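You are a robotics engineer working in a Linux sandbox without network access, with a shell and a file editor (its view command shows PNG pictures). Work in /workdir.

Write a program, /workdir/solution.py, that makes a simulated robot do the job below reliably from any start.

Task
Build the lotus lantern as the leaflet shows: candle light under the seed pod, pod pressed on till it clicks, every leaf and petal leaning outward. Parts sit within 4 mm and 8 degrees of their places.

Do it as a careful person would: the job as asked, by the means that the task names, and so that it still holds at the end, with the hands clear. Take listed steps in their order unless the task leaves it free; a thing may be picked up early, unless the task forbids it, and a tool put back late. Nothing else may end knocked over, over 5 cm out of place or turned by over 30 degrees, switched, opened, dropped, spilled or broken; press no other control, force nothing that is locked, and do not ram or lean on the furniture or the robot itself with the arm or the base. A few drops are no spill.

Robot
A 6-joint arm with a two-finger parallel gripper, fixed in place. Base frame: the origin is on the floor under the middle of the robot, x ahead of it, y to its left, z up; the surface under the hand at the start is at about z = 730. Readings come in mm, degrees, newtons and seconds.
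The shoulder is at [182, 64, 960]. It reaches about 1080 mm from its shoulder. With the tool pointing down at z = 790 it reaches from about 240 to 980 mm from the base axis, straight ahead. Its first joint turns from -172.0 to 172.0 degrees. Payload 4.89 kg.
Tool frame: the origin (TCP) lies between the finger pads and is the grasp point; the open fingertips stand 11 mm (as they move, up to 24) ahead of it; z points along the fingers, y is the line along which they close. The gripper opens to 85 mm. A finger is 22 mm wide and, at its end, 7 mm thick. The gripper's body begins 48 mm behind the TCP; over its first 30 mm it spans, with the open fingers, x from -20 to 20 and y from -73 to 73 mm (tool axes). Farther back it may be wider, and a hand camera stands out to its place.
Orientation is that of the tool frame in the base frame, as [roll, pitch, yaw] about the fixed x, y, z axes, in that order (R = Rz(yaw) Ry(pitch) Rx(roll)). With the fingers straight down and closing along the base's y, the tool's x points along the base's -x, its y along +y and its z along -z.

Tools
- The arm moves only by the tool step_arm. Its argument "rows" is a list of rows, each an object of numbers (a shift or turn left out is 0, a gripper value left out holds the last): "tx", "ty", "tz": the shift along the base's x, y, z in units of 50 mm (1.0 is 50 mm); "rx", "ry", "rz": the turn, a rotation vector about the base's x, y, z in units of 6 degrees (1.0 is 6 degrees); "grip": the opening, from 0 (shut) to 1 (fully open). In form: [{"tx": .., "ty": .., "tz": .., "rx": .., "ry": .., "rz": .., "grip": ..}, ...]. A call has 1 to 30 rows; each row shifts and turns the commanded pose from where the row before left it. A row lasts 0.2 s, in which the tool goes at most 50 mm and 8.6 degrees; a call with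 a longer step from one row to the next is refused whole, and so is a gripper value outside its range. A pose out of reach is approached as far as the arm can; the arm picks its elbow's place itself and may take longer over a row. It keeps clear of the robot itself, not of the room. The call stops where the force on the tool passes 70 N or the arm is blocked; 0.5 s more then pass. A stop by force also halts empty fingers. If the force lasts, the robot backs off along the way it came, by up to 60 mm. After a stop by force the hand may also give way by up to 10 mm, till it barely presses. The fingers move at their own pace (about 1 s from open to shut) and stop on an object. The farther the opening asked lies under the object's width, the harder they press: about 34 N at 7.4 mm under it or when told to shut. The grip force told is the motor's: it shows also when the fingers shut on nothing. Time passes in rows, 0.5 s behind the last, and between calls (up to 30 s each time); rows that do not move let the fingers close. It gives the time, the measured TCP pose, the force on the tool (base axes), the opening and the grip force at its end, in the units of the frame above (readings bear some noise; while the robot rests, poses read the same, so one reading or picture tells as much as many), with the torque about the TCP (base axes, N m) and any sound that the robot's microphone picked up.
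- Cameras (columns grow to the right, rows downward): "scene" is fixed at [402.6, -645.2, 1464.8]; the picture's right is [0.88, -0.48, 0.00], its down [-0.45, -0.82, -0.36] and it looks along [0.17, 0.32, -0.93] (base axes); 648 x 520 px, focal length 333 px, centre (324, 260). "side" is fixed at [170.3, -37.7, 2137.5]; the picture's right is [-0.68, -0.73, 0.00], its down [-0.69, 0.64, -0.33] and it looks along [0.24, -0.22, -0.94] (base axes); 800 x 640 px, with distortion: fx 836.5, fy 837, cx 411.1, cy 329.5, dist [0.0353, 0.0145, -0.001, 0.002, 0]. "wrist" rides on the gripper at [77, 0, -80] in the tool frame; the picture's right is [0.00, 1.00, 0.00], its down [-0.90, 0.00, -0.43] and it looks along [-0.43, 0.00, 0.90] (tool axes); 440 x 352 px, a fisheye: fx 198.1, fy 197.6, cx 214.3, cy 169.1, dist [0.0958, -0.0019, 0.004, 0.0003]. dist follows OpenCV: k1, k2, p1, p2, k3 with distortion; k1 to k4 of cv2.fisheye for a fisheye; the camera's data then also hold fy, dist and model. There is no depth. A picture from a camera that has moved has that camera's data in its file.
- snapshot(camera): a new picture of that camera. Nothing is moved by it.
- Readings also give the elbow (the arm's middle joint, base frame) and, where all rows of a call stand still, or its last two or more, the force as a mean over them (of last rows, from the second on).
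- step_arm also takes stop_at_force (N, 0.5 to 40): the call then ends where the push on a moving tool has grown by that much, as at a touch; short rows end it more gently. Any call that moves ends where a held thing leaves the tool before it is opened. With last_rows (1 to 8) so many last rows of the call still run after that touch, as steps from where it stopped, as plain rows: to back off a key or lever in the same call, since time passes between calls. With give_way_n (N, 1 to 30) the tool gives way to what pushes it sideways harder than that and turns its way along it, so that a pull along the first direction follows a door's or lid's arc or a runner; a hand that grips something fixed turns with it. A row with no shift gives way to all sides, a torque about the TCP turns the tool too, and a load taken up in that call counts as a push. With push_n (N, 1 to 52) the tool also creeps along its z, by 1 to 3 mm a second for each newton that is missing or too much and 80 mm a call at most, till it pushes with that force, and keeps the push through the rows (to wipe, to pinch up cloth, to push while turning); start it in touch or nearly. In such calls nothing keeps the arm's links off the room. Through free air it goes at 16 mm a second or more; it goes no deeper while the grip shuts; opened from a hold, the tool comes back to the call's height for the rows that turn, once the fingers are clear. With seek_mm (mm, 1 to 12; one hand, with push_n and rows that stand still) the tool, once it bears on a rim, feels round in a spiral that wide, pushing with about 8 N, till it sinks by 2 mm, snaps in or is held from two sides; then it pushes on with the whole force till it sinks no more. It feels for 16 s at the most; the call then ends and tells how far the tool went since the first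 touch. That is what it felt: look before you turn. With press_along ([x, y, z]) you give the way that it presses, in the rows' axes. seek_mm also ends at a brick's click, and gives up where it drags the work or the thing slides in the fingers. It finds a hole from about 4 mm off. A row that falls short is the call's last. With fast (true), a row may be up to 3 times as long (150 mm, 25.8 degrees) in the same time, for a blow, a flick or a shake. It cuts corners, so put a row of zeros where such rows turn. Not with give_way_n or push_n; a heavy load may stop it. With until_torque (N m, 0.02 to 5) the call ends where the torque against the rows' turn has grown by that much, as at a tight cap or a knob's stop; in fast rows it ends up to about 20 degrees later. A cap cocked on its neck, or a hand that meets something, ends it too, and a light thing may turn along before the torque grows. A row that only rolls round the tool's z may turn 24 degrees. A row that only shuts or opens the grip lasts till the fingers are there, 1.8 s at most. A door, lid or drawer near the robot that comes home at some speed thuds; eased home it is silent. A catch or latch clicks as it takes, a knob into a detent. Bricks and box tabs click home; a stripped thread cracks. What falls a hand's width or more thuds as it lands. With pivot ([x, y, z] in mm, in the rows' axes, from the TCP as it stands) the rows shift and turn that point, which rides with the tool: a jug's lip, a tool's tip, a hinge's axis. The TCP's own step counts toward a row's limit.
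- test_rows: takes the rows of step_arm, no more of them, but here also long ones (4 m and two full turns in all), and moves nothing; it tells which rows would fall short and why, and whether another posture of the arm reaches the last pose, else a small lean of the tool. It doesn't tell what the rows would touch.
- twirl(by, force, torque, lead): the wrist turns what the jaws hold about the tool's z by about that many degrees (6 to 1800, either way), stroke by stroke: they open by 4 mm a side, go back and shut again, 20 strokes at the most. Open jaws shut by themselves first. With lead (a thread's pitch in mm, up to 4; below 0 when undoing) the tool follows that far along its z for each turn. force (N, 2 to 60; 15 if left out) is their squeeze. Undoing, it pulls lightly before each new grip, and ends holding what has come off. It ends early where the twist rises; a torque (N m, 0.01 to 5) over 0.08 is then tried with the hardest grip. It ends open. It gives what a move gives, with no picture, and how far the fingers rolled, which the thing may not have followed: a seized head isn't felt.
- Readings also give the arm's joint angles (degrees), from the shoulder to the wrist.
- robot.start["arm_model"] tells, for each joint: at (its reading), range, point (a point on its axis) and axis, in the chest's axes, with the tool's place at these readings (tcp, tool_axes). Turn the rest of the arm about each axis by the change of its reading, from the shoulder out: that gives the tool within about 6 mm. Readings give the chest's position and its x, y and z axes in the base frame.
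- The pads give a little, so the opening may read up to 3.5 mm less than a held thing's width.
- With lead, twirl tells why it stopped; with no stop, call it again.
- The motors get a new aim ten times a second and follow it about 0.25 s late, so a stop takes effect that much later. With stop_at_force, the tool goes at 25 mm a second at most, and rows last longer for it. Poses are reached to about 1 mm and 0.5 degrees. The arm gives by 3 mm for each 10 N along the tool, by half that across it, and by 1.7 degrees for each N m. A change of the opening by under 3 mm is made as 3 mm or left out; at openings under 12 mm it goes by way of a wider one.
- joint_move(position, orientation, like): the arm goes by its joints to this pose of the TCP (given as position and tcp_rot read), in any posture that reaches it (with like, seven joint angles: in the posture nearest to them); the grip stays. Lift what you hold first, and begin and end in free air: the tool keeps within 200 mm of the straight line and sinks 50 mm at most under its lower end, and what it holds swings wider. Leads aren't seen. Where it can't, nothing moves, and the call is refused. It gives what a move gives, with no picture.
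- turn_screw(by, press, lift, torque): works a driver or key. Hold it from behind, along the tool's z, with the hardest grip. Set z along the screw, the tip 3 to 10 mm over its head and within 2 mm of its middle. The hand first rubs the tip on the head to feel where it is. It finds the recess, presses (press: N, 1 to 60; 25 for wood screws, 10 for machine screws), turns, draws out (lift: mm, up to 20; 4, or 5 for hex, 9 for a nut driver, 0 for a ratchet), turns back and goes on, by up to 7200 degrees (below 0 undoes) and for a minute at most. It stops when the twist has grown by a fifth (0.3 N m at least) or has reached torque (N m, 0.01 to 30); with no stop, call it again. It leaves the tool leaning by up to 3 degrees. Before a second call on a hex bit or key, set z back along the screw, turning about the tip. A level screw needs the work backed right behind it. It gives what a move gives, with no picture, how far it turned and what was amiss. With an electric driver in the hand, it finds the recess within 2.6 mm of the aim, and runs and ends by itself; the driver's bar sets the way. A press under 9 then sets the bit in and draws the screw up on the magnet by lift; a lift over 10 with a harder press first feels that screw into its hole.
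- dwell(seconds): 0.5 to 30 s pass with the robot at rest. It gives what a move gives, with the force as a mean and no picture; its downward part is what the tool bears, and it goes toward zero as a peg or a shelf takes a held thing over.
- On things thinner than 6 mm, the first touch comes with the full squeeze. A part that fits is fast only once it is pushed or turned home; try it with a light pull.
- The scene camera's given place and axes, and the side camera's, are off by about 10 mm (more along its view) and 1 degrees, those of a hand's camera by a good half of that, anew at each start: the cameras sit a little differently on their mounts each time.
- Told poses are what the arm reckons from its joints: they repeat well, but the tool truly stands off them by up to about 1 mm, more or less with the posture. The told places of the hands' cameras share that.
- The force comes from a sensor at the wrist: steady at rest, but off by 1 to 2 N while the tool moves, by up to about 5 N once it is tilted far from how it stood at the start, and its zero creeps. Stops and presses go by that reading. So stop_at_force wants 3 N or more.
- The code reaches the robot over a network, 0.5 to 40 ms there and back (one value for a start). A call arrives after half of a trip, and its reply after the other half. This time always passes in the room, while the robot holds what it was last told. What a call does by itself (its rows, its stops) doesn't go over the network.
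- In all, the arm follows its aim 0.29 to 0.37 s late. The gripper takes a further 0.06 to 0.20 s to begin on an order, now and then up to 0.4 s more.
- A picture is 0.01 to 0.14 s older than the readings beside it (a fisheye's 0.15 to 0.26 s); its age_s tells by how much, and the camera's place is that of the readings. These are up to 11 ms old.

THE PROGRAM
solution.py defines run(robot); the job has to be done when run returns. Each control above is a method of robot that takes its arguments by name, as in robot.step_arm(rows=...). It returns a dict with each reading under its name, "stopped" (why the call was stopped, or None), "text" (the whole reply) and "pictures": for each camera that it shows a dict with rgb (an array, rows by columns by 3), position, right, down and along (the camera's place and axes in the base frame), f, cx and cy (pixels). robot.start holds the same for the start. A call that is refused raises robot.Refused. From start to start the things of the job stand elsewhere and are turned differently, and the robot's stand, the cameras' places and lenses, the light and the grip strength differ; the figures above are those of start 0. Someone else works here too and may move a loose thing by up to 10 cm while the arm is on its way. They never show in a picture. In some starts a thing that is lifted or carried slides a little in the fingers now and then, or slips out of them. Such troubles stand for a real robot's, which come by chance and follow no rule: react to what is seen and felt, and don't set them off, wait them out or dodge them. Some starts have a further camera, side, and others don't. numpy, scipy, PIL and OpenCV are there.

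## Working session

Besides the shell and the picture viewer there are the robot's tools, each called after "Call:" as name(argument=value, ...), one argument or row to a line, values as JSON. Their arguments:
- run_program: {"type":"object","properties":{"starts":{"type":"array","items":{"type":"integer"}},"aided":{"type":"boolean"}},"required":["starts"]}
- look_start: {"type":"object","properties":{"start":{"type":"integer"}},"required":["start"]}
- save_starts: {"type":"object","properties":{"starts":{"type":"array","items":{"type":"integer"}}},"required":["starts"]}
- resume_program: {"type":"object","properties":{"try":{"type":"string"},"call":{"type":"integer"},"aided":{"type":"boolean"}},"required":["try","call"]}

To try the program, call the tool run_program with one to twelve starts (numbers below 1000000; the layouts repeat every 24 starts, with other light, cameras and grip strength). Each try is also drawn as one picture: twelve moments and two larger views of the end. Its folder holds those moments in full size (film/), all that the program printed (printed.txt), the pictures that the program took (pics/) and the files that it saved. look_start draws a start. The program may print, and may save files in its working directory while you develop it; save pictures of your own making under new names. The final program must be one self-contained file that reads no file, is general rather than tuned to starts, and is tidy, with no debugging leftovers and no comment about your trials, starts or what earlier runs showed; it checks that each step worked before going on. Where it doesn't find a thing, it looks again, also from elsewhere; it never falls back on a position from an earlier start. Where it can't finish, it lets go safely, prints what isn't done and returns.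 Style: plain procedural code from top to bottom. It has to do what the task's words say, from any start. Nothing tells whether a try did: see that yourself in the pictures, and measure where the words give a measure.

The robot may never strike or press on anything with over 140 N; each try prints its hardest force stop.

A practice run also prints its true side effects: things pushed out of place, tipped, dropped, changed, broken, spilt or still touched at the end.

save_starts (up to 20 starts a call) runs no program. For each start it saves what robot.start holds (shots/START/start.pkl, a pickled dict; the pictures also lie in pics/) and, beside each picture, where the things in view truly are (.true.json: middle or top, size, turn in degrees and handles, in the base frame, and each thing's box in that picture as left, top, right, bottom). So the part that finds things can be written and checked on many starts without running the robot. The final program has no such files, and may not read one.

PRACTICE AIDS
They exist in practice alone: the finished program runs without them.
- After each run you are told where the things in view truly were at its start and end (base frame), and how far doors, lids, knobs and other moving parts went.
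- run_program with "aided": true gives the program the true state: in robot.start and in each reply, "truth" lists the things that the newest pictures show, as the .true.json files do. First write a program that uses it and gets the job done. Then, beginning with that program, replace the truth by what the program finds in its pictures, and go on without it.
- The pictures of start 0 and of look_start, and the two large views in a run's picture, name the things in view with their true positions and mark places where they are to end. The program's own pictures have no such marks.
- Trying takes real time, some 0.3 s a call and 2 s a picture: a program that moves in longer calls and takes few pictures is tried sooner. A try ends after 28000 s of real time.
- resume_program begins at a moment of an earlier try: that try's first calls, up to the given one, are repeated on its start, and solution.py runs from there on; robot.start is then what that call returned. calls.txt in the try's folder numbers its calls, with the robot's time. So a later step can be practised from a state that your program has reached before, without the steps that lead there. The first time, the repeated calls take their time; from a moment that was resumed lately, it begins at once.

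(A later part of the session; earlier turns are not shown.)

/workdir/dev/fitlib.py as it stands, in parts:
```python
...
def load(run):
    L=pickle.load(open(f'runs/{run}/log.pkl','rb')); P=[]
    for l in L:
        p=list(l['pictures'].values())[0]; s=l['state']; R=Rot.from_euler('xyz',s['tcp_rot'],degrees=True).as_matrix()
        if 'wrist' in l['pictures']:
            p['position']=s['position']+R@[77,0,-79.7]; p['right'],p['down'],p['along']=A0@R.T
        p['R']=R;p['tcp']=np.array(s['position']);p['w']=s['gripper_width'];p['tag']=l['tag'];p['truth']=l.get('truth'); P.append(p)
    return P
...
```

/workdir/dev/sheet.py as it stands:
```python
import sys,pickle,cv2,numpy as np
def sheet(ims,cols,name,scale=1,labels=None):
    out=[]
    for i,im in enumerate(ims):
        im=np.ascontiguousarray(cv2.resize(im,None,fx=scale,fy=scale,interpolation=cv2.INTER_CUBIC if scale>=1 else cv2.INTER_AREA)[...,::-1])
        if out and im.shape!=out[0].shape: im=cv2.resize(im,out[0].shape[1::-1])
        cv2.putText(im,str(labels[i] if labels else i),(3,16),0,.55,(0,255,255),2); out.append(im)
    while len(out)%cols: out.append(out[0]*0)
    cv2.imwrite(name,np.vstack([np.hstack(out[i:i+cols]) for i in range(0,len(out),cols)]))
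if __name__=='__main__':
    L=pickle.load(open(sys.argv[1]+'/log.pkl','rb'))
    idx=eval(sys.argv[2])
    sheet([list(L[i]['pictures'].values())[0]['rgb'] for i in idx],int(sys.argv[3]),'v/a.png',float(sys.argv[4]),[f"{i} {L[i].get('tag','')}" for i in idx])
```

Call:
run_program(
  starts=[0,24,48],
  aided=true,
)

```text
start 0: the program ran to its end; ended at 78 s after 75 calls; force stops 0; side effects: none; picture: runs/005_start0/film.png
truly, at the start (base frame, mm): green leaf middle [451.0, -695.0, 732.0], turned 101.0 degrees; green leaf middle [612.0, -602.0, 768.0], turned 0.0 degrees; green leaf middle [550.0, -731.0, 732.0], turned 39.0 degrees; green leaf middle [840.0, -604.0, 732.0], turned -144.0 degrees; pink petal middle [693.0, -27.0, 740.0], turned 95.0 degrees; pink petal middle [610.0, -65.0, 787.0], turned 0.0 degrees; pink petal middle [865.0, -38.0, 734.0], turned 64.0 degrees; pink petal middle [401.0, -41.0, 734.0], turned 44.0 degrees; pink petal middle [513.0, -205.0, 734.0], turned -15.0 degrees; pink petal middle [569.0, -173.0, 748.0], turned 112.0 degrees; pink petal middle [682.0, -145.0, 787.0], turned 0.0 degrees; pink petal middle [776.0, -186.0, 739.0], turned -36.0 degrees; white petal middle [762.0, -359.0, 736.0], turned 75.0 degrees; white petal middle [714.0, -690.0, 736.0], turned 18.0 degrees; white petal middle [399.0, -427.0, 736.0], turned -146.0 degrees; white petal middle [458.0, -615.0, 742.0], turned 12.0 degrees
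truly, at the end (base frame, mm): green leaf middle [451.0, -695.0, 732.0], turned 101.0 degrees; green leaf middle [612.0, -602.0, 768.0], turned 0.0 degrees; green leaf middle [550.0, -731.0, 732.0], turned 39.0 degrees; green leaf middle [840.0, -604.0, 732.0], turned -144.0 degrees; pink petal middle [693.0, -23.0, 739.0], turned 91.0 degrees; pink petal middle [612.0, -65.0, 787.0], turned -1.0 degrees; pink petal middle [865.0, -38.0, 734.0], turned 64.0 degrees; pink petal middle [401.0, -41.0, 734.0], turned 44.0 degrees; pink petal middle [513.0, -205.0, 734.0], turned -24.0 degrees; pink petal middle [555.0, -207.0, 737.0], turned -180.0 degrees; pink petal middle [683.0, -146.0, 789.0], turned -1.0 degrees; pink petal middle [780.0, -191.0, 739.0], turned -37.0 degrees; white petal middle [762.0, -359.0, 736.0], turned 75.0 degrees; white petal middle [714.0, -690.0, 736.0], turned 18.0 degrees; white petal middle [399.0, -427.0, 736.0], turned -146.0 degrees; white petal middle [458.0, -615.0, 742.0], turned 12.0 degrees
 89.9] [-0.1, -0.1, -0.5] [-0.06, -0.17, 0.08] 5.2 31.6 stopped in row 6: the force on the tool changed by as much as was asked; the commanded pose now lies on the row's line, as far along as the tool got []
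side 46.3 [639.7, -62.6, 838.8] [-147.5, -0.2, 89.8] [-1.1, 0.9, -0.5] [-0.13, -0.21, 0.13] 5.2 30.7  []
probe 47.3 [639.8, -62.6, 838.5] [-147.5, -0.2, 89.8] [-1.0, 0.2, -0.2] [-0.03, -0.2, 0.07] 5.2 31.3 stopped in row 3: the force on the tool changed by as much as was asked; the commanded pose now lies on the row's line, as far along as the tool got []
side 49.2 [639.0, -61.9, 838.5] [-147.5, -0.2, 89.8] [-0.6, 0.6, -0.7] [-0.08, -0.12, 0.11] 5.2 31.6  []
probe 50.4 [639.2, -61.9, 838.3] [-147.4, -0.2, 89.8] [-0.8, 0.8, 0.0] [-0.11, -0.18, 0.14] 5.2 31.8 stopped in row 4: the force on the tool changed by as much as was asked; the commanded pose now lies on the row's line, as far along as the tool got []
press 54.1 [642.8, -65.0, 837.3] [-147.3, -0.2, 89.8] [-1.7, -0.2, 0.7] [0.0, -0.1, 0.06] 5.2 31.3  []
press 55.1 [642.5, -65.0, 835.3] [-147.1, -0.2, 89.8] [-2.4, 0.6, 1.6] [-0.1, -0.03, 0.12] 5.2 31.3  []
press 56.1 [642.9, -65.4, 834.7] [-147.0, -0.3, 89.8] [-3.2, 1.0, 2.0] [-0.02, 0.08, 0.08] 5.2 31.4  []
press 57.1 [643.0, -65.0, 832.0] [-147.0, -0.2, 89.8] [-3.2, 0.5, 1.4] [0.0, 0.07, 0.07] 5.2 31.8  []
press 58.2 [642.6, -65.0, 831.0] [-147.3, -0.2, 89.8] [-2.5, 0.4, 0.3] [-0.03, -0.04, 0.09] 5.2 31.9  []
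down 61.3 [640.5, -65.2, 836.8] [-147.5, -0.2, 89.8] [-1.1, 0.2, -1.1] [-0.03, -0.15, 0.07] 5.2 32.1 stopped in row 4: the force on the tool changed by as much as was asked; the commanded pose now lies on the row's line, as far along as the tool got []
at 67.6 [704.1, -145.9, 809.9] [-142.0, 0.3, 90.3] [-0.9, 0.8, -0.1] [-0.08, -0.18, 0.12] 20.0 0.1  []
shut 69.0 [704.3, -145.7, 809.2] [-142.8, 0.2, 90.2] [-0.42, 0.97, -0.29] [-0.09, -0.55, 0.1] 5.6 31.8  []
 70.0 [704.4, -145.7, 809.4] [-142.7, 0.2, 90.2] [0.0, 1.27, -0.36] [-0.12, -0.56, 0.13] 5.6 31.8  []
lift 71.5 [704.8, -145.5, 817.9] [-142.3, 0.2, 90.3] [-1.17, 0.53, -4.45] [-0.17, -0.64, 0.14] 5.6 31.5  []
lift 72.9 [704.7, -145.4, 827.4] [-142.1, 0.4, 90.3] [-1.29, 0.46, -5.47] [-0.28, -0.51, 0.12] 5.6 31.9  []
down 75.7 [704.6, -146.3, 810.5] [-142.2, -0.2, 90.3] [-1.7, 0.5, -3.4] [-0.04, -0.52, 0.1] 5.2 31.4 stopped in row 11: the force on the tool changed by as much as was asked; the commanded pose now lies on the row's line, as far along as the tool got []
end 1073.3428192138672

start 24: the program ran to its end; ended at 181 s after 137 calls; force stops 0; side effects: none; picture: runs/005_start24/film.png
truly, at the start (base frame, mm): green leaf middle [451.0, -695.0, 732.0], turned 101.0 degrees; green leaf middle [612.0, -602.0, 768.0], turned 0.0 degrees; green leaf middle [550.0, -731.0, 732.0], turned 39.0 degrees; green leaf middle [840.0, -604.0, 732.0], turned -144.0 degrees; pink petal middle [693.0, -27.0, 740.0], turned 95.0 degrees; pink petal middle [610.0, -65.0, 787.0], turned 0.0 degrees; pink petal middle [865.0, -38.0, 734.0], turned 64.0 degrees; pink petal middle [401.0, -41.0, 734.0], turned 44.0 degrees; pink petal middle [513.0, -205.0, 734.0], turned -15.0 degrees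; pink petal middle [569.0, -173.0, 748.0], turned 112.0 degrees; pink petal middle [682.0, -145.0, 787.0], turned 0.0 degrees; pink petal middle [776.0, -186.0, 739.0], turned -36.0 degrees; white petal middle [762.0, -359.0, 736.0], turned 75.0 degrees; white petal middle [714.0, -690.0, 736.0], turned 18.0 degrees; white petal middle [399.0, -427.0, 736.0], turned -146.0 degrees; white petal middle [458.0, -615.0, 742.0], turned 12.0 degrees
truly, at the end (base frame, mm): green leaf middle [457.0, -736.0, 732.0], turned 97.0 degrees; green leaf middle [612.0, -602.0, 768.0], turned 0.0 degrees; green leaf middle [550.0, -731.0, 732.0], turned 39.0 degrees; green leaf middle [840.0, -604.0, 732.0], turned -144.0 degrees; pink petal middle [693.0, -27.0, 740.0], turned 95.0 degrees; pink petal middle [610.0, -65.0, 787.0], turned 0.0 degrees; pink petal middle [865.0, -38.0, 734.0], turned 64.0 degrees; pink petal middle [413.0, -65.0, 734.0], turned 25.0 degrees; pink petal middle [513.0, -205.0, 734.0], turned -15.0 degrees; pink petal middle [569.0, -173.0, 748.0], turned 112.0 degrees; pink petal middle [682.0, -145.0, 787.0], turned 0.0 degrees; pink petal middle [776.0, -186.0, 739.0], turned -36.0 degrees; white petal middle [762.0, -359.0, 736.0], turned 75.0 degrees; white petal middle [714.0, -690.0, 736.0], turned 18.0 degrees; white petal middle [399.0, -427.0, 736.0], turned -146.0 degrees; white petal middle [458.0, -615.0, 742.0], turned 12.0 degrees
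0.02, 0.01] 70.1 0.0  []
soft 90.9 [402.2, -37.8, 756.6] [179.8, 0.4, -135.0] [0.21, -0.89, 0.31] [0.11, 0.0, 0.01] 53.1 0.0  []
shut 92.4 [401.6, -36.7, 761.4] [-179.9, 0.2, -134.9] [0.01, 0.72, 11.14] [-0.05, -0.04, 0.01] 13.6 23.5  []
touch 112.2 [410.1, -540.3, 756.3] [179.8, 24.9, 179.6] [0.4, -0.4, 0.1] [0.04, -0.01, 0.02] 0.0 19.2 stopped in row 20: the force on the tool changed by as much as was asked; the commanded pose now lies on the row's line, as far along as the tool got []
press 113.3 [410.1, -540.3, 756.2] [179.9, 24.9, 179.6] [0.8, 0.2, 2.1] [0.05, 0.01, 0.02] 0.0 19.3  []
press 114.4 [410.1, -540.3, 756.2] [179.9, 25.0, 179.6] [0.6, 1.5, 7.1] [0.07, 0.01, 0.01] 0.0 19.6  []
press 115.5 [410.1, -540.3, 756.2] [179.9, 25.0, 179.7] [0.8, 2.3, 9.5] [0.08, 0.03, -0.01] 0.0 19.3  []
white 0.42 131.2 [673.8, -684.8, 846.1] [-179.4, 0.1, -161.8] [-0.1, -1.4, 0.2] [0.21, -0.03, 0.01] 56.0 0.0  []
soft 132.5 [673.8, -684.8, 846.1] [-179.4, 0.1, -161.8] [0.02, -1.35, 0.29] [0.2, -0.03, 0.01] 38.7 0.0  []
shut 134.0 [673.8, -684.8, 846.1] [-179.4, 0.1, -161.8] [0.04, -1.31, 0.29] [0.22, -0.03, 0.01] 0.0 19.5  []
white 0.8 138.0 [685.8, -680.0, 831.3] [-178.8, 0.2, -161.7] [0.5, -1.4, 0.2] [0.2, 0.06, 0.0] 56.0 0.1  []
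shut 139.9 [685.6, -680.4, 831.2] [-178.7, 0.2, -161.7] [-0.08, -1.52, -0.21] [0.23, -0.04, 0.01] 0.0 19.2  []
white 0.15 143.6 [688.1, -681.8, 812.9] [-178.7, 0.3, -161.7] [0.0, -1.5, 0.4] [0.22, -0.01, 0.01] 56.3 0.1  []
shut 145.3 [687.6, -682.6, 812.7] [-178.6, 0.3, -161.7] [0.19, -1.92, 0.02] [0.27, 0.07, 0.0] 0.0 17.6  []
white 0.42 149.1 [692.4, -680.7, 802.4] [-178.5, 0.4, -161.7] [0.4, -0.9, -0.2] [0.14, 0.05, 0.0] 56.0 0.2  []
soft 150.4 [692.5, -680.7, 802.4] [-178.5, 0.4, -161.7] [0.33, -1.1, -0.2] [0.13, 0.02, 0.0] 38.7 0.1  []
shut 151.9 [692.5, -680.7, 802.4] [-178.5, 0.4, -161.7] [0.34, -1.1, -0.2] [0.16, 0.06, 0.0] 0.0 19.9  []
touch 170.0 [409.7, -540.2, 756.2] [-179.8, 25.2, -179.9] [0.1, -1.2, -0.1] [0.15, -0.05, 0.06] 0.0 19.6 stopped in row 20: the force on the tool changed by as much as was asked; the commanded pose now lies on the row's line, as far along as the tool got []
press 171.1 [409.7, -540.2, 756.1] [-179.8, 25.2, -179.8] [0.2, -0.7, 2.2] [0.16, -0.06, 0.06] 0.0 19.6  []
press 172.2 [409.6, -540.2, 756.1] [-179.8, 25.3, -179.8] [0.2, 0.6, 7.0] [0.19, -0.04, 0.05] 0.0 19.6  []
press 173.3 [409.6, -540.2, 756.1] [-179.7, 25.3, -179.8] [0.2, 1.3, 9.3] [0.19, -0.06, 0.04] 0.0 19.2  []
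end 1138.1001048088074

start 48: the program ran to its end; ended at 117 s after 108 calls; force stops 0; side effects: none; picture: runs/005_start48/film.png
truly, at the start (base frame, mm): green leaf middle [451.0, -695.0, 732.0], turned 101.0 degrees; green leaf middle [612.0, -602.0, 768.0], turned 0.0 degrees; green leaf middle [550.0, -731.0, 732.0], turned 39.0 degrees; green leaf middle [840.0, -604.0, 732.0], turned -144.0 degrees; pink petal middle [693.0, -27.0, 740.0], turned 95.0 degrees; pink petal middle [610.0, -65.0, 787.0], turned 0.0 degrees; pink petal middle [865.0, -38.0, 734.0], turned 64.0 degrees; pink petal middle [401.0, -41.0, 734.0], turned 44.0 degrees; pink petal middle [513.0, -205.0, 734.0], turned -15.0 degrees; pink petal middle [569.0, -173.0, 748.0], turned 112.0 degrees; pink petal middle [682.0, -145.0, 787.0], turned 0.0 degrees; pink petal middle [776.0, -186.0, 739.0], turned -36.0 degrees; white petal middle [762.0, -359.0, 736.0], turned 75.0 degrees; white petal middle [714.0, -690.0, 736.0], turned 18.0 degrees; white petal middle [399.0, -427.0, 736.0], turned -146.0 degrees; white petal middle [458.0, -615.0, 742.0], turned 12.0 degrees
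truly, at the end (base frame, mm): green leaf middle [451.0, -695.0, 732.0], turned 101.0 degrees; green leaf middle [612.0, -602.0, 768.0], turned 0.0 degrees; green leaf middle [550.0, -731.0, 732.0], turned 39.0 degrees; green leaf middle [840.0, -604.0, 732.0], turned -144.0 degrees; pink petal middle [693.0, -23.0, 739.0], turned 78.0 degrees; pink petal middle [610.0, -65.0, 787.0], turned 0.0 degrees; pink petal middle [865.0, -38.0, 734.0], turned 64.0 degrees; pink petal middle [401.0, -41.0, 734.0], turned 44.0 degrees; pink petal middle [513.0, -205.0, 734.0], turned -15.0 degrees; pink petal middle [569.0, -173.0, 747.0], turned 112.0 degrees; pink petal middle [682.0, -145.0, 787.0], turned 0.0 degrees; pink petal middle [776.0, -186.0, 739.0], turned -36.0 degrees; white petal middle [763.0, -359.0, 736.0], turned 78.0 degrees; white petal middle [714.0, -690.0, 736.0], turned 18.0 degrees; white petal middle [399.0, -427.0, 736.0], turned -146.0 degrees; white petal middle [458.0, -615.0, 742.0], turned 12.0 degrees
0.2, 0.0, -0.4] [-0.02, -0.01, 0.0] 44.4 19.8  []
pull 71.7 [629.9, -329.5, 832.8] [179.9, 0.0, 119.8] [0.1, 0.1, -0.5] [0.0, 0.02, 0.0] 44.4 19.7  []
pull 72.8 [629.8, -329.9, 834.9] [179.9, 0.0, 119.8] [0.2, -0.5, -1.0] [0.07, 0.04, -0.01] 44.4 19.4  []
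height 81.4 [575.1, -330.0, 795.8] [-179.8, -0.3, 180.0] [0.3, -0.1, 0.2] [0.01, 0.03, 0.0] 0.0 16.0 stopped in row 5: the force on the tool changed by as much as was asked; the commanded pose now lies on the row's line, as far along as the tool got []
height 87.0 [552.3, -310.8, 767.9] [-179.9, -0.3, 180.0] [0.0, -0.1, 0.4] [0.01, -0.04, 0.01] 0.0 15.4 stopped in row 8: the force on the tool changed by as much as was asked; the commanded pose now lies on the row's line, as far along as the tool got []
height 93.8 [529.7, -515.0, 765.5] [-179.8, -0.3, 180.0] [-0.3, -0.2, 0.2] [0.02, -0.05, 0.03] 0.0 16.7 stopped in row 7: the force on the tool changed by as much as was asked; the commanded pose now lies on the row's line, as far along as the tool got []
push rack 98.9 [529.9, -478.3, 759.8] [-179.9, -0.3, -179.9] [-1.1, 3.9, 8.4] [0.03, -0.01, 0.03] 0.0 15.9  []
push rack 100.0 [530.2, -479.8, 759.9] [-179.9, -0.3, -179.9] [-0.6, 3.5, 7.7] [-0.04, -0.05, 0.03] 0.0 16.1  []
push rack 101.1 [530.4, -481.8, 759.6] [-179.9, -0.3, -179.9] [-1.0, 2.2, 7.5] [-0.01, -0.04, 0.04] 0.0 16.1  []
push rack 102.2 [530.4, -482.3, 759.7] [-179.9, -0.3, -179.9] [-1.4, 4.1, 7.3] [-0.02, -0.05, 0.04] 0.0 16.1  []
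push rack 103.2 [530.6, -484.4, 759.8] [-179.9, -0.3, -179.9] [-0.4, 4.7, 7.5] [-0.09, 0.02, 0.03] 0.0 16.5  []
push rack 104.3 [530.4, -485.3, 759.7] [-179.9, -0.3, -179.9] [0.3, 3.9, 7.1] [-0.04, -0.06, 0.04] 0.0 16.1  []
push base 109.1 [629.8, -434.0, 757.2] [-180.0, -0.4, 180.0] [-0.3, -0.7, 0.1] [0.02, -0.05, 0.02] 0.0 16.3  []
push base 110.2 [629.8, -433.9, 757.2] [-179.8, -0.4, 180.0] [-0.6, -3.5, -0.4] [-0.08, -0.06, 0.02] 0.0 16.2  []
push base 111.3 [629.6, -433.0, 757.4] [-179.6, -0.4, 179.9] [0.7, -7.7, -1.1] [-0.09, -0.02, 0.0] 0.0 16.3  []
push base 112.3 [629.5, -432.6, 757.5] [-179.5, -0.3, 179.9] [0.9, -7.8, -0.2] [-0.15, 0.03, 0.0] 0.0 16.1  []
push base 113.4 [629.3, -430.9, 757.9] [-179.6, -0.3, 179.9] [0.3, -7.7, 0.4] [-0.12, 0.02, 0.0] 0.0 16.3  []
push base 114.5 [629.0, -429.1, 758.1] [-179.6, -0.3, 180.0] [0.6, -7.2, 1.0] [-0.15, 0.04, 0.0] 0.0 16.1  []
push base 115.6 [629.2, -428.1, 758.4] [-179.6, -0.4, -180.0] [-0.5, -8.3, 0.3] [-0.22, -0.01, -0.01] 0.0 15.6  []
end 1078.550216436386
```

```bash
cd /workdir; grep -h begin runs/005*/printed.txt; sed 's/stopped in row \([0-9]*\).*/STOP\1/; s/, /,/g' runs/005_start0/printed.txt | head -20;  sed 's/stopped in row \([0-9]*\).*/STOP\1/; s/, /,/g' runs/005_start24/printed.txt | head -27;  sed 's/stopped in row \([0-9]*\).*/STOP\1/; s/, /,/g' runs/005_start48/printed.txt | head -52 | awk 'NR>2&&NR<29{print $1,$2,$4;next}{print}'; python3 dev/sheet.py runs/005_start24 "range(0,16)" 6 .7; cp v/a.png v/b.png;  python3 dev/sheet.py runs/005_start0 "[0,1,2,4,5,8,9,10]" 4 1
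```

```text
begin 927.4805376529694
begin 927.9990949630737
begin 928.1368913650513
begin 927.4805376529694
at 5.9 [639.1,-65.1,821.9] [-147.5,-0.2,89.8] [-0.9,0.5,-0.2] [-0.05,-0.17,0.12] 20.4 0.1  []
shut 7.3 [638.5,-64.9,822.1] [-147.3,-0.2,89.8] [-2.65,0.43,0.54] [-0.02,-0.03,0.1] 5.2 31.0  []
 8.3 [638.6,-64.9,822.2] [-147.3,-0.2,89.8] [-3.41,0.45,0.89] [-0.04,-0.08,0.11] 5.2 31.4  []
lift 9.8 [639.7,-65.4,829.4] [-147.6,-0.2,89.8] [-0.93,0.56,-2.2] [-0.06,-0.17,0.07] 4.8 31.7  []
lift 11.2 [639.5,-65.3,839.4] [-147.5,-0.2,89.8] [-1.16,0.73,-0.81] [-0.08,-0.17,0.09] 5.2 31.7  []
down 13.6 [639.6,-65.3,824.8] [-147.6,-0.2,89.8] [-2.1,0.1,-1.7] [-0.07,-0.27,0.1] 5.2 31.0 STOP9
lift 14.7 [639.7,-65.3,839.6] [-147.5,-0.2,89.8] [-1.1,0.5,-0.6] [-0.06,-0.21,0.09] 5.2 31.8  []
side 15.5 [639.6,-65.3,839.5] [-147.5,-0.2,89.8] [-1.3,0.6,-0.6] [-0.07,-0.24,0.09] 5.2 31.7  []
probe 17.7 [640.0,-65.4,831.1] [-147.5,-0.2,89.8] [-0.9,1.0,0.0] [-0.09,-0.22,0.15] 5.2 31.7  []
side 19.5 [640.0,-65.3,838.8] [-147.5,-0.2,89.8] [-0.9,0.6,-0.7] [-0.07,-0.17,0.08] 5.2 31.6  []
probe 21.8 [640.2,-65.2,830.9] [-147.5,-0.2,89.8] [-1.0,0.2,-0.4] [-0.02,-0.19,0.05] 5.2 31.5  []
side 23.6 [641.0,-65.5,837.8] [-147.5,-0.2,89.8] [-1.4,0.3,-0.5] [-0.05,-0.25,0.09] 5.2 31.5  []
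probe 25.8 [640.8,-65.1,830.2] [-147.4,-0.2,89.8] [-1.9,0.6,-0.2] [-0.1,-0.15,0.12] 5.2 31.4  []
side 27.6 [641.6,-65.4,838.4] [-147.5,-0.2,89.8] [-0.9,0.6,-0.6] [-0.05,-0.17,0.09] 5.2 31.4  []
probe 29.9 [641.1,-65.4,830.9] [-147.3,-0.2,89.8] [-2.5,0.4,0.5] [-0.08,-0.11,0.09] 5.2 32.1  []
side 31.7 [642.2,-64.7,838.4] [-147.5,-0.2,89.8] [-0.7,0.2,-0.9] [-0.01,-0.09,0.08] 5.2 31.7  []
probe 33.4 [641.9,-65.0,834.8] [-147.4,-0.2,89.8] [-1.9,0.2,-0.6] [-0.03,-0.13,0.07] 5.2 31.4 STOP6
side 36.0 [639.4,-64.9,838.4] [-147.5,-0.2,89.8] [-0.7,0.3,-0.6] [-0.05,-0.13,0.06] 5.2 31.5  []
probe 37.5 [639.7,-64.3,836.9] [-147.7,-0.2,89.8] [0.6,0.4,-0.3] [-0.09,-0.25,0.1] 5.2 31.9 STOP5
begin 927.9990949630737
green 0.5 5.3 [448.8,-685.8,755.6] [180.0,-0.3,100.6] [0.0,-1.0,0.3] [0.15,-0.01,0.03] 72.3 0.0  []
soft 7.4 [448.7,-685.8,755.5] [180.0,-0.3,100.6] [0.15,-0.89,0.16] [0.13,0.04,0.02] 56.3 3.6  []
shut 8.5 [448.7,-685.8,755.6] [180.0,-0.3,100.6] [0.13,-0.87,0.35] [0.12,-0.01,0.03] 56.3 21.9  []
green 0.8 11.8 [444.8,-668.0,755.8] [-180.0,-0.3,100.9] [0.0,-1.1,-0.2] [0.16,0.0,0.01] 72.3 0.0  []
shut 12.9 [444.8,-667.9,756.0] [-180.0,-0.3,100.9] [0.04,-0.9,0.14] [0.13,0.0,0.0] 29.6 3.3 STOP1
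green 0.2 17.2 [452.1,-704.4,756.4] [179.8,0.3,100.9] [0.0,-0.6,-0.3] [0.1,-0.01,0.02] 72.3 0.0  []
shut 19.6 [452.2,-704.4,756.4] [179.8,0.3,100.9] [-0.02,-0.65,-0.08] [0.12,0.0,0.01] 56.3 23.2  []
green 0.5 23.1 [448.8,-685.8,757.2] [-179.8,0.0,100.9] [0.0,-1.0,0.5] [0.15,-0.01,0.01] 72.0 0.0  []
soft 24.4 [448.7,-685.7,756.7] [-180.0,0.1,100.9] [0.18,-0.87,-0.11] [0.11,0.02,0.0] 55.2 0.0  []
shut 26.4 [448.8,-685.7,756.7] [-180.0,0.1,100.9] [0.25,-0.82,-0.19] [0.18,0.02,0.01] 0.0 17.8  []
touch 44.5 [409.7,-540.2,755.9] [-180.0,-25.3,-0.2] [1.1,-0.3,0.3] [0.03,0.1,0.01] 0.0 18.9 STOP20
press 45.6 [409.6,-540.2,755.8] [-180.0,-25.3,-0.2] [0.9,0.2,2.5] [0.04,0.05,0.0] 0.0 19.1  []
press 46.7 [409.6,-540.2,755.8] [-180.0,-25.4,-0.2] [0.9,1.4,7.6] [0.07,0.08,-0.01] 0.0 18.3  []
press 47.8 [409.6,-540.2,755.8] [179.9,-25.4,-0.2] [0.7,1.8,9.8] [0.1,0.04,0.0] 0.0 18.6  []
pink 0.42 63.3 [402.9,-37.2,755.9] [-180.0,0.3,-135.1] [0.4,-1.1,0.4] [0.16,0.04,0.02] 69.6 0.1  []
soft 65.5 [402.9,-37.2,755.9] [-180.0,0.3,-135.1] [0.19,-1.06,0.18] [0.15,0.0,0.02] 54.7 5.1  []
shut 66.6 [402.9,-37.2,756.0] [-180.0,0.3,-135.1] [0.23,-1.08,0.33] [0.15,0.03,0.02] 54.7 21.7  []
pink 0.65 70.1 [416.9,-24.0,756.0] [179.8,0.1,-134.7] [-0.1,-1.2,0.3] [0.18,-0.01,0.01] 70.1 0.2  []
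shut 72.1 [416.9,-24.0,756.1] [179.8,0.1,-134.7] [-0.19,-1.19,0.76] [0.18,0.0,0.01] 53.1 23.4  []
pink 0.8 75.6 [425.7,-13.8,756.0] [-179.9,-0.4,-134.7] [-0.6,-0.7,-0.6] [0.11,-0.09,0.0] 70.1 0.1  []
shut 77.4 [424.8,-13.8,760.1] [-179.6,-0.5,-134.8] [-0.38,-0.51,1.41] [0.07,-0.04,-0.03] 11.5 23.4 STOP1
pink 0.15 82.2 [387.1,-54.3,757.9] [-179.8,-0.2,-135.3] [1.0,-1.6,5.1] [-0.02,-0.09,0.02] 70.7 1.7  []
shut 84.4 [388.9,-57.0,763.7] [-178.9,-0.4,-134.7] [3.79,-4.65,16.2] [-0.27,-0.2,0.27] 40.3 21.7  []
pink 0.42 89.6 [402.3,-37.8,756.7] [179.8,0.4,-135.0] [0.1,-1.1,0.3] [0.15,0.02,0.01] 70.1 0.0  []
soft 90.9 [402.2,-37.8,756.6] [179.8,0.4,-135.0] [0.21,-0.89,0.31] [0.11,0.0,0.01] 53.1 0.0  []
shut 92.4 [401.6,-36.7,761.4] [-179.9,0.2,-134.9] [0.01,0.72,11.14] [-0.05,-0.04,0.01] 13.6 23.5  []
begin 928.1368913650513
 5.0 [474.1,-253.1,764.0] [179.9,0.1,90.3] [0.5,0.3,0.1] [-0.03,0.07,0.02] 39.6 0.0  []
zero 5.9 [179.9,0.0,90.2]
zero 6.8 [179.9,0.0,90.2]
0 0.25 [474.1,-253.1,764.0]
0 0.25 [474.1,-253.1,764.0]
0 0.25 [474.1,-253.1,764.0]
0 0.25 [474.1,-253.1,764.0]
0 -0.25 [474.1,-253.1,764.0]
0 -0.25 [474.1,-253.1,764.0]
0 -0.25 [474.1,-253.1,764.0]
0 -0.25 [474.1,-253.1,764.0]
1 0.25 [474.1,-253.1,764.0]
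1 0.25 [474.1,-253.1,764.0]
1 0.25 [474.1,-253.1,764.0]
1 0.25 [473.7,-252.3,763.9]
1 -0.25 [473.8,-252.4,763.9]
1 -0.25 [474.5,-253.4,764.0]
1 -0.25 [474.5,-253.3,764.0]
1 -0.25 [474.5,-253.3,764.0]
2 0.25 [474.5,-253.3,764.0]
2 0.25 [474.5,-253.3,764.0]
2 0.25 [474.5,-253.3,764.0]
2 0.25 [474.3,-253.2,764.7]
2 -0.25 [474.3,-253.2,764.6]
2 -0.25 [474.3,-253.2,764.6]
2 -0.25 [474.4,-253.0,763.9]
2 -0.25 [474.4,-253.1,764.0]
shut 29.8 [474.4,-253.1,764.1] [179.9,0.0,90.2] [0.36,0.18,0.22] [-0.06,0.08,0.01] 22.4 19.8  []
over 34.4 [629.8,-330.6,820.0] [179.7,0.3,119.9] [0.1,-0.1,0.1] [0.0,0.03,0.02] 22.4 20.0  []
down 37.1 [629.6,-330.2,804.0] [179.7,0.3,119.9] [0.1,-0.2,0.1] [0.01,0.01,0.02] 22.4 19.9 STOP10
 38.2 [629.6,-330.2,804.0] [179.7,0.3,119.9] [-0.12,-0.08,0.05] [0.0,0.03,0.02] 31.9 0.0  []
 44.1 [715.0,34.5,785.9] [-179.8,-0.2,90.0] [-0.1,0.3,0.2] [-0.04,0.0,0.01] 64.0 0.0  []
shut 46.3 [715.0,34.5,786.3] [-179.8,-0.2,90.0] [-0.12,0.04,0.23] [0.02,0.0,0.0] 44.4 20.1  []
over 52.4 [630.2,-329.7,845.0] [179.9,0.0,119.8] [-0.3,0.2,-0.1] [-0.03,-0.05,0.04] 44.4 20.6  []
down 54.4 [630.4,-329.9,836.3] [179.9,0.0,119.8] [0.1,-0.1,-0.4] [0.01,0.03,0.01] 44.4 19.5 STOP7
press 55.5 [630.5,-330.0,834.4] [179.9,0.0,119.8] [0.1,-0.1,-0.3] [0.03,0.03,0.0] 44.4 20.5  []
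press 56.6 [630.5,-329.9,833.2] [179.9,0.0,119.8] [-0.2,-0.2,-0.4] [0.04,-0.02,0.0] 44.4 19.3  []
press 57.6 [630.2,-329.9,831.4] [179.9,0.0,119.8] [-0.3,0.1,0.1] [-0.01,-0.03,0.01] 44.4 19.9  []
press 58.7 [630.2,-330.0,830.4] [179.9,0.0,119.8] [-0.2,0.4,0.2] [-0.05,-0.02,0.01] 44.4 19.6  []
press 59.8 [630.4,-330.0,828.3] [179.9,0.0,119.8] [-0.4,0.0,-0.1] [0.0,-0.04,0.01] 44.4 20.0  []
press 60.9 [630.5,-330.0,827.3] [179.9,0.0,119.8] [-0.4,-0.1,0.1] [-0.01,0.0,0.02] 44.4 19.3  []
press 62.0 [630.3,-330.0,825.9] [179.9,0.0,119.8] [-0.6,0.2,0.7] [-0.04,-0.06,0.02] 44.4 19.9  []
press 63.0 [630.3,-330.0,825.8] [179.9,0.0,119.8] [-0.7,0.4,2.9] [-0.04,-0.06,0.02] 44.4 19.6  []
press 64.1 [630.4,-330.1,825.7] [179.9,0.0,119.8] [-1.2,0.6,6.8] [0.04,0.0,0.02] 44.4 19.9  []
press 65.2 [630.2,-329.9,825.6] [179.9,0.2,119.8] [-0.5,-0.5,8.7] [-0.03,-0.09,0.02] 44.4 19.4  []
time_s: 65.2
position: [630.2,-329.9,825.6]
tcp_rot: [179.9,0.2,119.8]
contact_force: [-0.5,-0.5,8.7]
torque: [-0.03,-0.09,0.02]
gripper_width: 44.4
```

View /workdir/v/b.png

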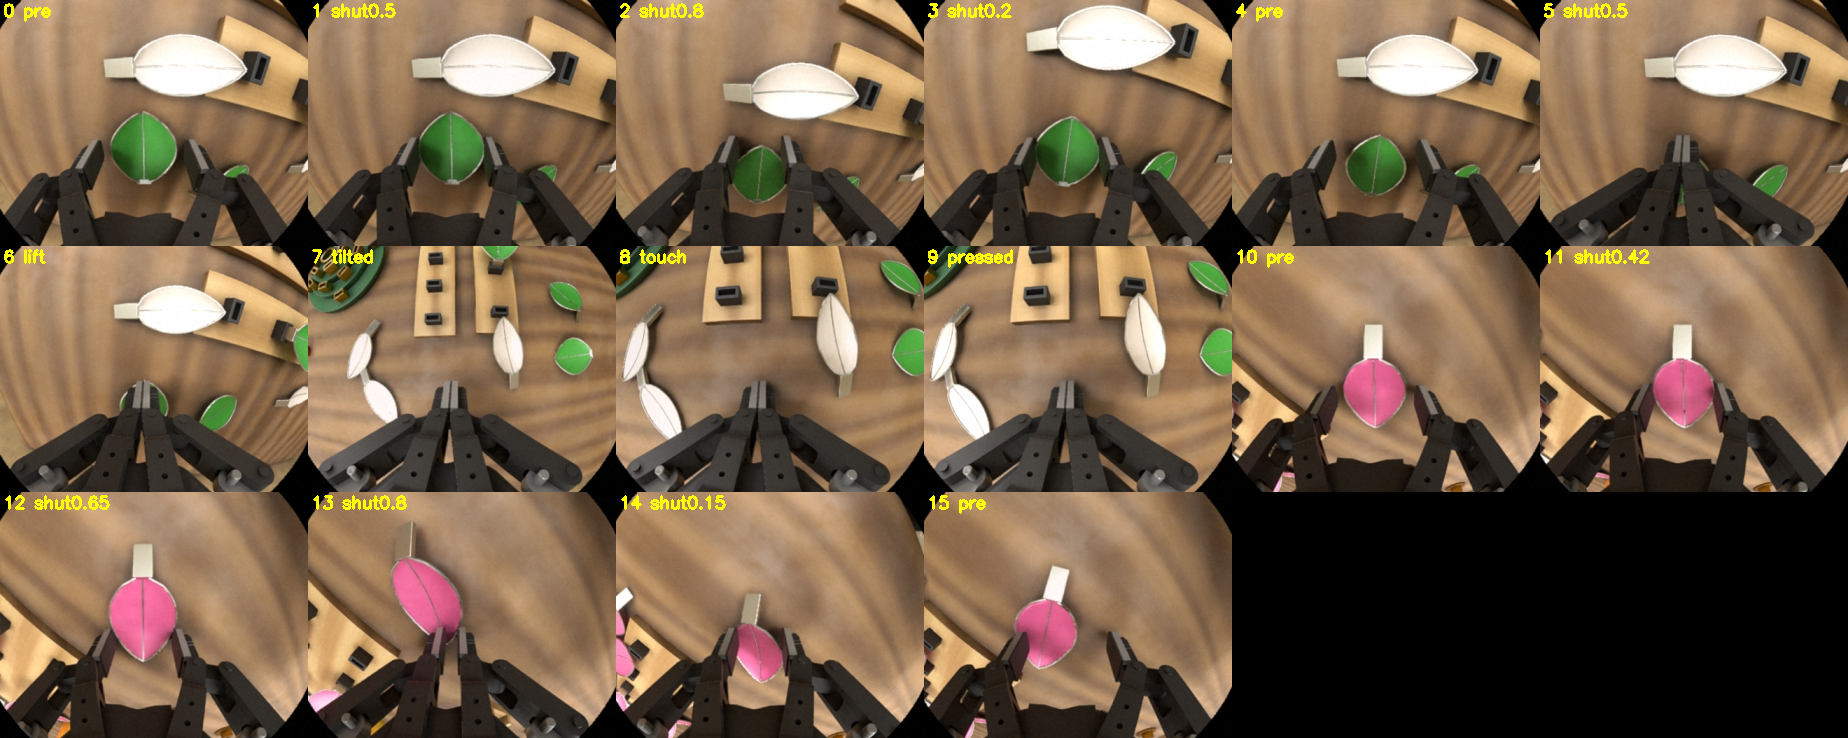

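View /workdir/v/a.png

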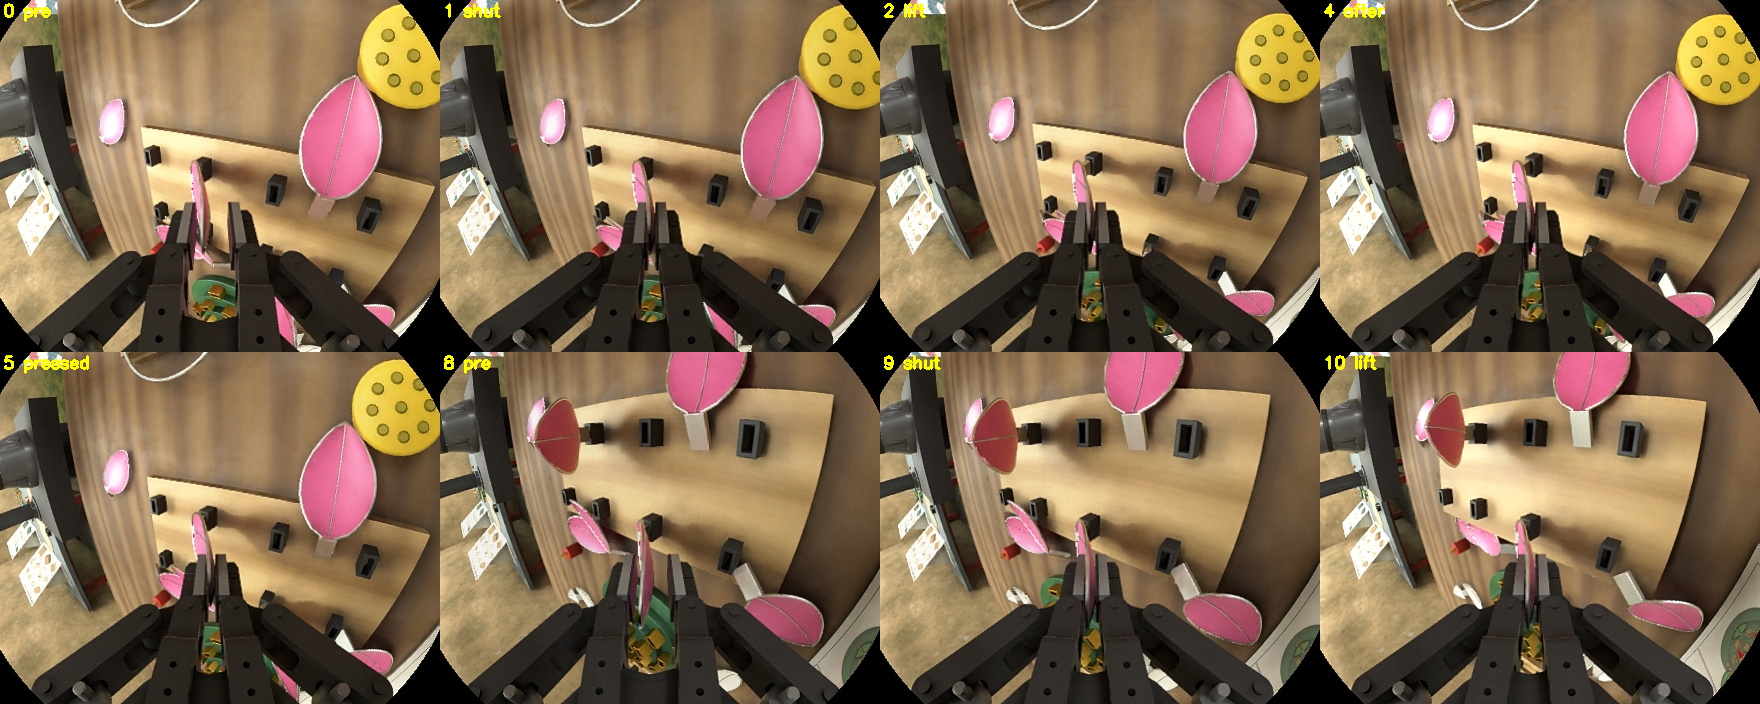

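```bash
mkdir -p /workdir/src && cd /workdir
cat > src/a_geometry.py <<'EOF'
"""Builds the lotus lantern: candle light, seed pod, four leaves, eight pink and six white petals.

Lengths are mm, angles degrees, forces N. A pose is a 4 x 4 matrix in the robot's base frame.
"""
import cv2
import numpy as np
from scipy.interpolate import CubicSpline
from scipy.optimize import least_squares
from scipy.spatial import cKDTree
from scipy.spatial.transform import Rotation

UP = np.array([0.0, 0.0, 1.0])


# ---------------------------------------------------------------- poses

def shift(x=0.0, y=0.0, z=0.0):
    pose = np.eye(4)
    pose[:3, 3] = x, y, z
    return pose


def turn(x=0.0, y=0.0, z=0.0):
    """The turn about a rotation vector."""
    pose = np.eye(4)
    pose[:3, :3] = cv2.Rodrigues(np.radians([float(x), float(y), float(z)]))[0]
    return pose


def inverse(pose):
    return np.linalg.inv(pose)


def apply(pose, points):
    return np.asarray(points, float) @ pose[:3, :3].T + pose[:3, 3]


def unit(vectors):
    return vectors / (np.linalg.norm(vectors, axis=-1, keepdims=True) + 1e-12)


def heading(vector):
    return np.degrees(np.arctan2(vector[1], vector[0]))


def turn_between(a, b):
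    return Rotation.from_matrix(b[:3, :3] @ a[:3, :3].T).as_rotvec(degrees=True)


def about(point, motion):
    """The motion, with its turn made about a point."""
    return shift(*point) @ motion @ shift(*-np.asarray(point, float))


def gap(a, b, points):
    """How far apart two poses put the same points, at the most."""
    return np.linalg.norm(apply(a, points) - apply(b, points), axis=-1).max()


def circle(radius, z, count):
    angle = np.arange(count) * 2 * np.pi / count
    return np.c_[radius * np.cos(angle), radius * np.sin(angle), np.full(count, float(z))]


def grid(*axes):
    return np.stack(np.meshgrid(*axes, indexing="ij"), -1).reshape(-1, len(axes)).astype(float)


# ---------------------------------------------------------------- cameras

def make_view(picture):
    """A picture with its camera's pose; the camera's x is right, y down and z along the view."""
    pose = shift(*picture["position"])
    pose[:3, :3] = Rotation.from_matrix(np.c_[picture["right"], picture["down"], picture["along"]]).as_matrix()
    return {"rgb": np.asarray(picture["rgb"]), "pose": pose, "dist": picture.get("dist"),
            "fisheye": picture.get("model") == "fisheye",
            "focal": np.array([picture["f"], picture.get("fy", picture["f"])]),
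            "centre": np.array([picture["cx"], picture["cy"]])}


def project(view, points, pose=None):
    """Pixels (column, row) of points in the base frame."""
    pose = view["pose"] if pose is None else pose
    seen = (points - pose[:3, 3]) @ pose[:3, :3]
    flat, depth, k = seen[..., :2], seen[..., 2], view["dist"]
    if view["fisheye"]:
        radius = np.hypot(flat[..., 0], flat[..., 1]) + 1e-9
        angle = np.arctan2(radius, depth)
        a2 = angle * angle
        scale = angle * (1 + a2 * (k[0] + a2 * (k[1] + a2 * (k[2] + a2 * k[3])))) / radius
    else:
        scale = 1 / np.maximum(depth, 1.0)
        if k is not None:
            r2 = np.minimum((flat ** 2).sum(-1) * scale ** 2, 2.0)
            scale = scale * (1 + r2 * (k[0] + r2 * (k[1] + r2 * k[4])))
    return flat * scale[..., None] * view["focal"] + view["centre"]


def sample(image, pixels):
    """The image's values at pixels, zero outside it."""
    flat = np.clip(pixels.reshape(-1, 2), -9, 9999).astype(np.float32)
    count = len(flat)
    padded = np.zeros((-(-count // 512) * 512 or 512, 2), np.float32)
    padded[:count] = flat
    values = cv2.remap(image, padded.reshape(-1, 512, 2), None, cv2.INTER_LINEAR)
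    return values.reshape((-1,) + image.shape[2:])[:count].reshape(pixels.shape[:-1] + image.shape[2:])
EOF
cat > dev/t7.py <<'EOF'
import sys,pickle; sys.path.insert(0,'dev')
from sheet import sheet
exec(open('src/a_geometry.py').read())
ims=[]
for i in range(24):
    s=pickle.load(open(f'shots/{i}/start.pkl','rb')); row=[]
    for cam in ('scene','side','wrist'):
        v=make_view(s['pictures'][cam]); ax=np.arange(-1100,1100,4.); G=grid(ax,ax,[755]).reshape(len(ax),len(ax),3)
        im=sample(v['rgb'],project(v,G)).astype(np.float32)
        L=np.log(im+8); gr=L[...,1]-L[...,0]; gb=L[...,1]-L[...,2]; seen=(im.sum(2)>60)&(np.linalg.norm(G[...,:2]-s['position'][:2],axis=2)<500)
        m=((gr>np.median(gr[seen])+.3)&(gb>np.median(gb[seen])-.3)&(im.sum(2)>30)).astype(np.float32)
        k=np.hypot(*np.mgrid[-30:31,-30:31])*4; K=(k<84)/(k<84).sum()-((k>98)&(k<120))/((k>98)&(k<120)).sum()
        sc=cv2.filter2D(m,-1,K); 
        for j in range(2):
            a=np.unravel_index(sc.argmax(),sc.shape); row.append((int(ax[a[0]]),int(ax[a[1]]),round(float(sc.max()),2)) if j==0 else round(float(sc.max()),2)); 
            if j==0 and cam=='scene': c=G[a]; vv=v
            sc[np.linalg.norm(G-G[a],axis=2)<120]=-1
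    print(i,row,s['pictures']['scene'].get('model'))
    ax=np.arange(-750,750,5.); ims.append(sample(vv['rgb'],project(vv,grid(ax+c[0],ax+c[1],[730]).reshape(300,300,3))))
sheet(ims,6,'v/a.png')
EOF
python3 dev/t7.py
```

```text
0 [(628, -340, 0.55), 0.5, (612, -324, 0.68), 0.4, (612, -332, 0.63), 0.25] None
1 [(392, 580, 0.38), 0.2, (488, -96, 0.66), 0.63, (384, 560, 0.63), 0.18] None
2 [(724, -428, 0.55), 0.18, (728, -436, 0.62), 0.2, (708, -412, 0.42), 0.11] None
3 [(-252, 612, 0.71), 0.58, (644, -388, 0.54), 0.46, (624, -372, 0.64), 0.21] None
4 [(-128, 316, 0.67), 0.64, (620, -328, 0.71), 0.27, (628, -304, 0.64), 0.12] None
5 [(720, -300, 0.64), 0.18, (720, -272, 0.62), 0.36, (700, -284, 0.62), 0.16] None
6 [(656, -296, 0.57), 0.55, (684, -264, 0.61), 0.25, (664, -288, 0.62), 0.24] None
7 [(676, -328, 0.66), 0.24, (660, -336, 0.47), 0.28, (672, -328, 0.65), 0.32] None
8 [(-172, 420, 0.78), 0.67, (624, -392, 0.65), 0.54, (600, -392, 0.5), 0.15] None
9 [(-156, 288, 0.61), 0.56, (652, -328, 0.69), 0.24, (644, -340, 0.56), 0.14] None
10 [(-104, 276, 0.82), 0.62, (676, -340, 0.49), 0.18, (644, -316, 0.5), 0.13] None
11 [(312, 580, 0.36), 0.3, (292, 580, 0.68), 0.56, (248, 572, 0.62), 0.56] None
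12 [(672, -340, 0.61), 0.31, (680, -320, 0.65), 0.23, (656, -324, 0.6), 0.16] None
13 [(660, -280, 0.66), 0.21, (652, -292, 0.65), 0.31, (656, -276, 0.59), 0.18] None
14 [(664, -300, 0.65), 0.25, (676, -276, 0.67), 0.25, (668, -272, 0.62), 0.12] None
15 [(-396, 720, 0.74), 0.65, (628, -284, 0.66), 0.37, (608, -284, 0.59), 0.09] None
16 [(724, -300, 0.58), 0.48, (716, -268, 0.67), 0.23, (696, -264, 0.56), 0.21] None
17 [(-108, 276, 0.83), 0.59, (628, -284, 0.54), 0.3, (608, -272, 0.61), 0.46] None
18 [(672, -324, 0.54), 0.19, (680, -344, 0.62), 0.21, (664, -328, 0.64), 0.13] None
19 [(724, -312, 0.65), 0.23, (728, -324, 0.38), 0.24, (724, -324, 0.68), 0.27] None
20 [(680, -384, 0.56), 0.45, (652, -400, 0.68), 0.23, (644, -376, 0.6), 0.27] None
21 [(636, -432, 0.49), 0.4, (636, -432, 0.67), 0.23, (588, -448, 0.52), 0.21] None
22 [(332, 580, 0.5), 0.23, (340, 572, 0.69), 0.36, (376, 556, 0.38), 0.17] None
23 [(-320, -36, 0.5), 0.46, (732, -292, 0.66), 0.42, (684, -328, 0.39), 0.12] None
```

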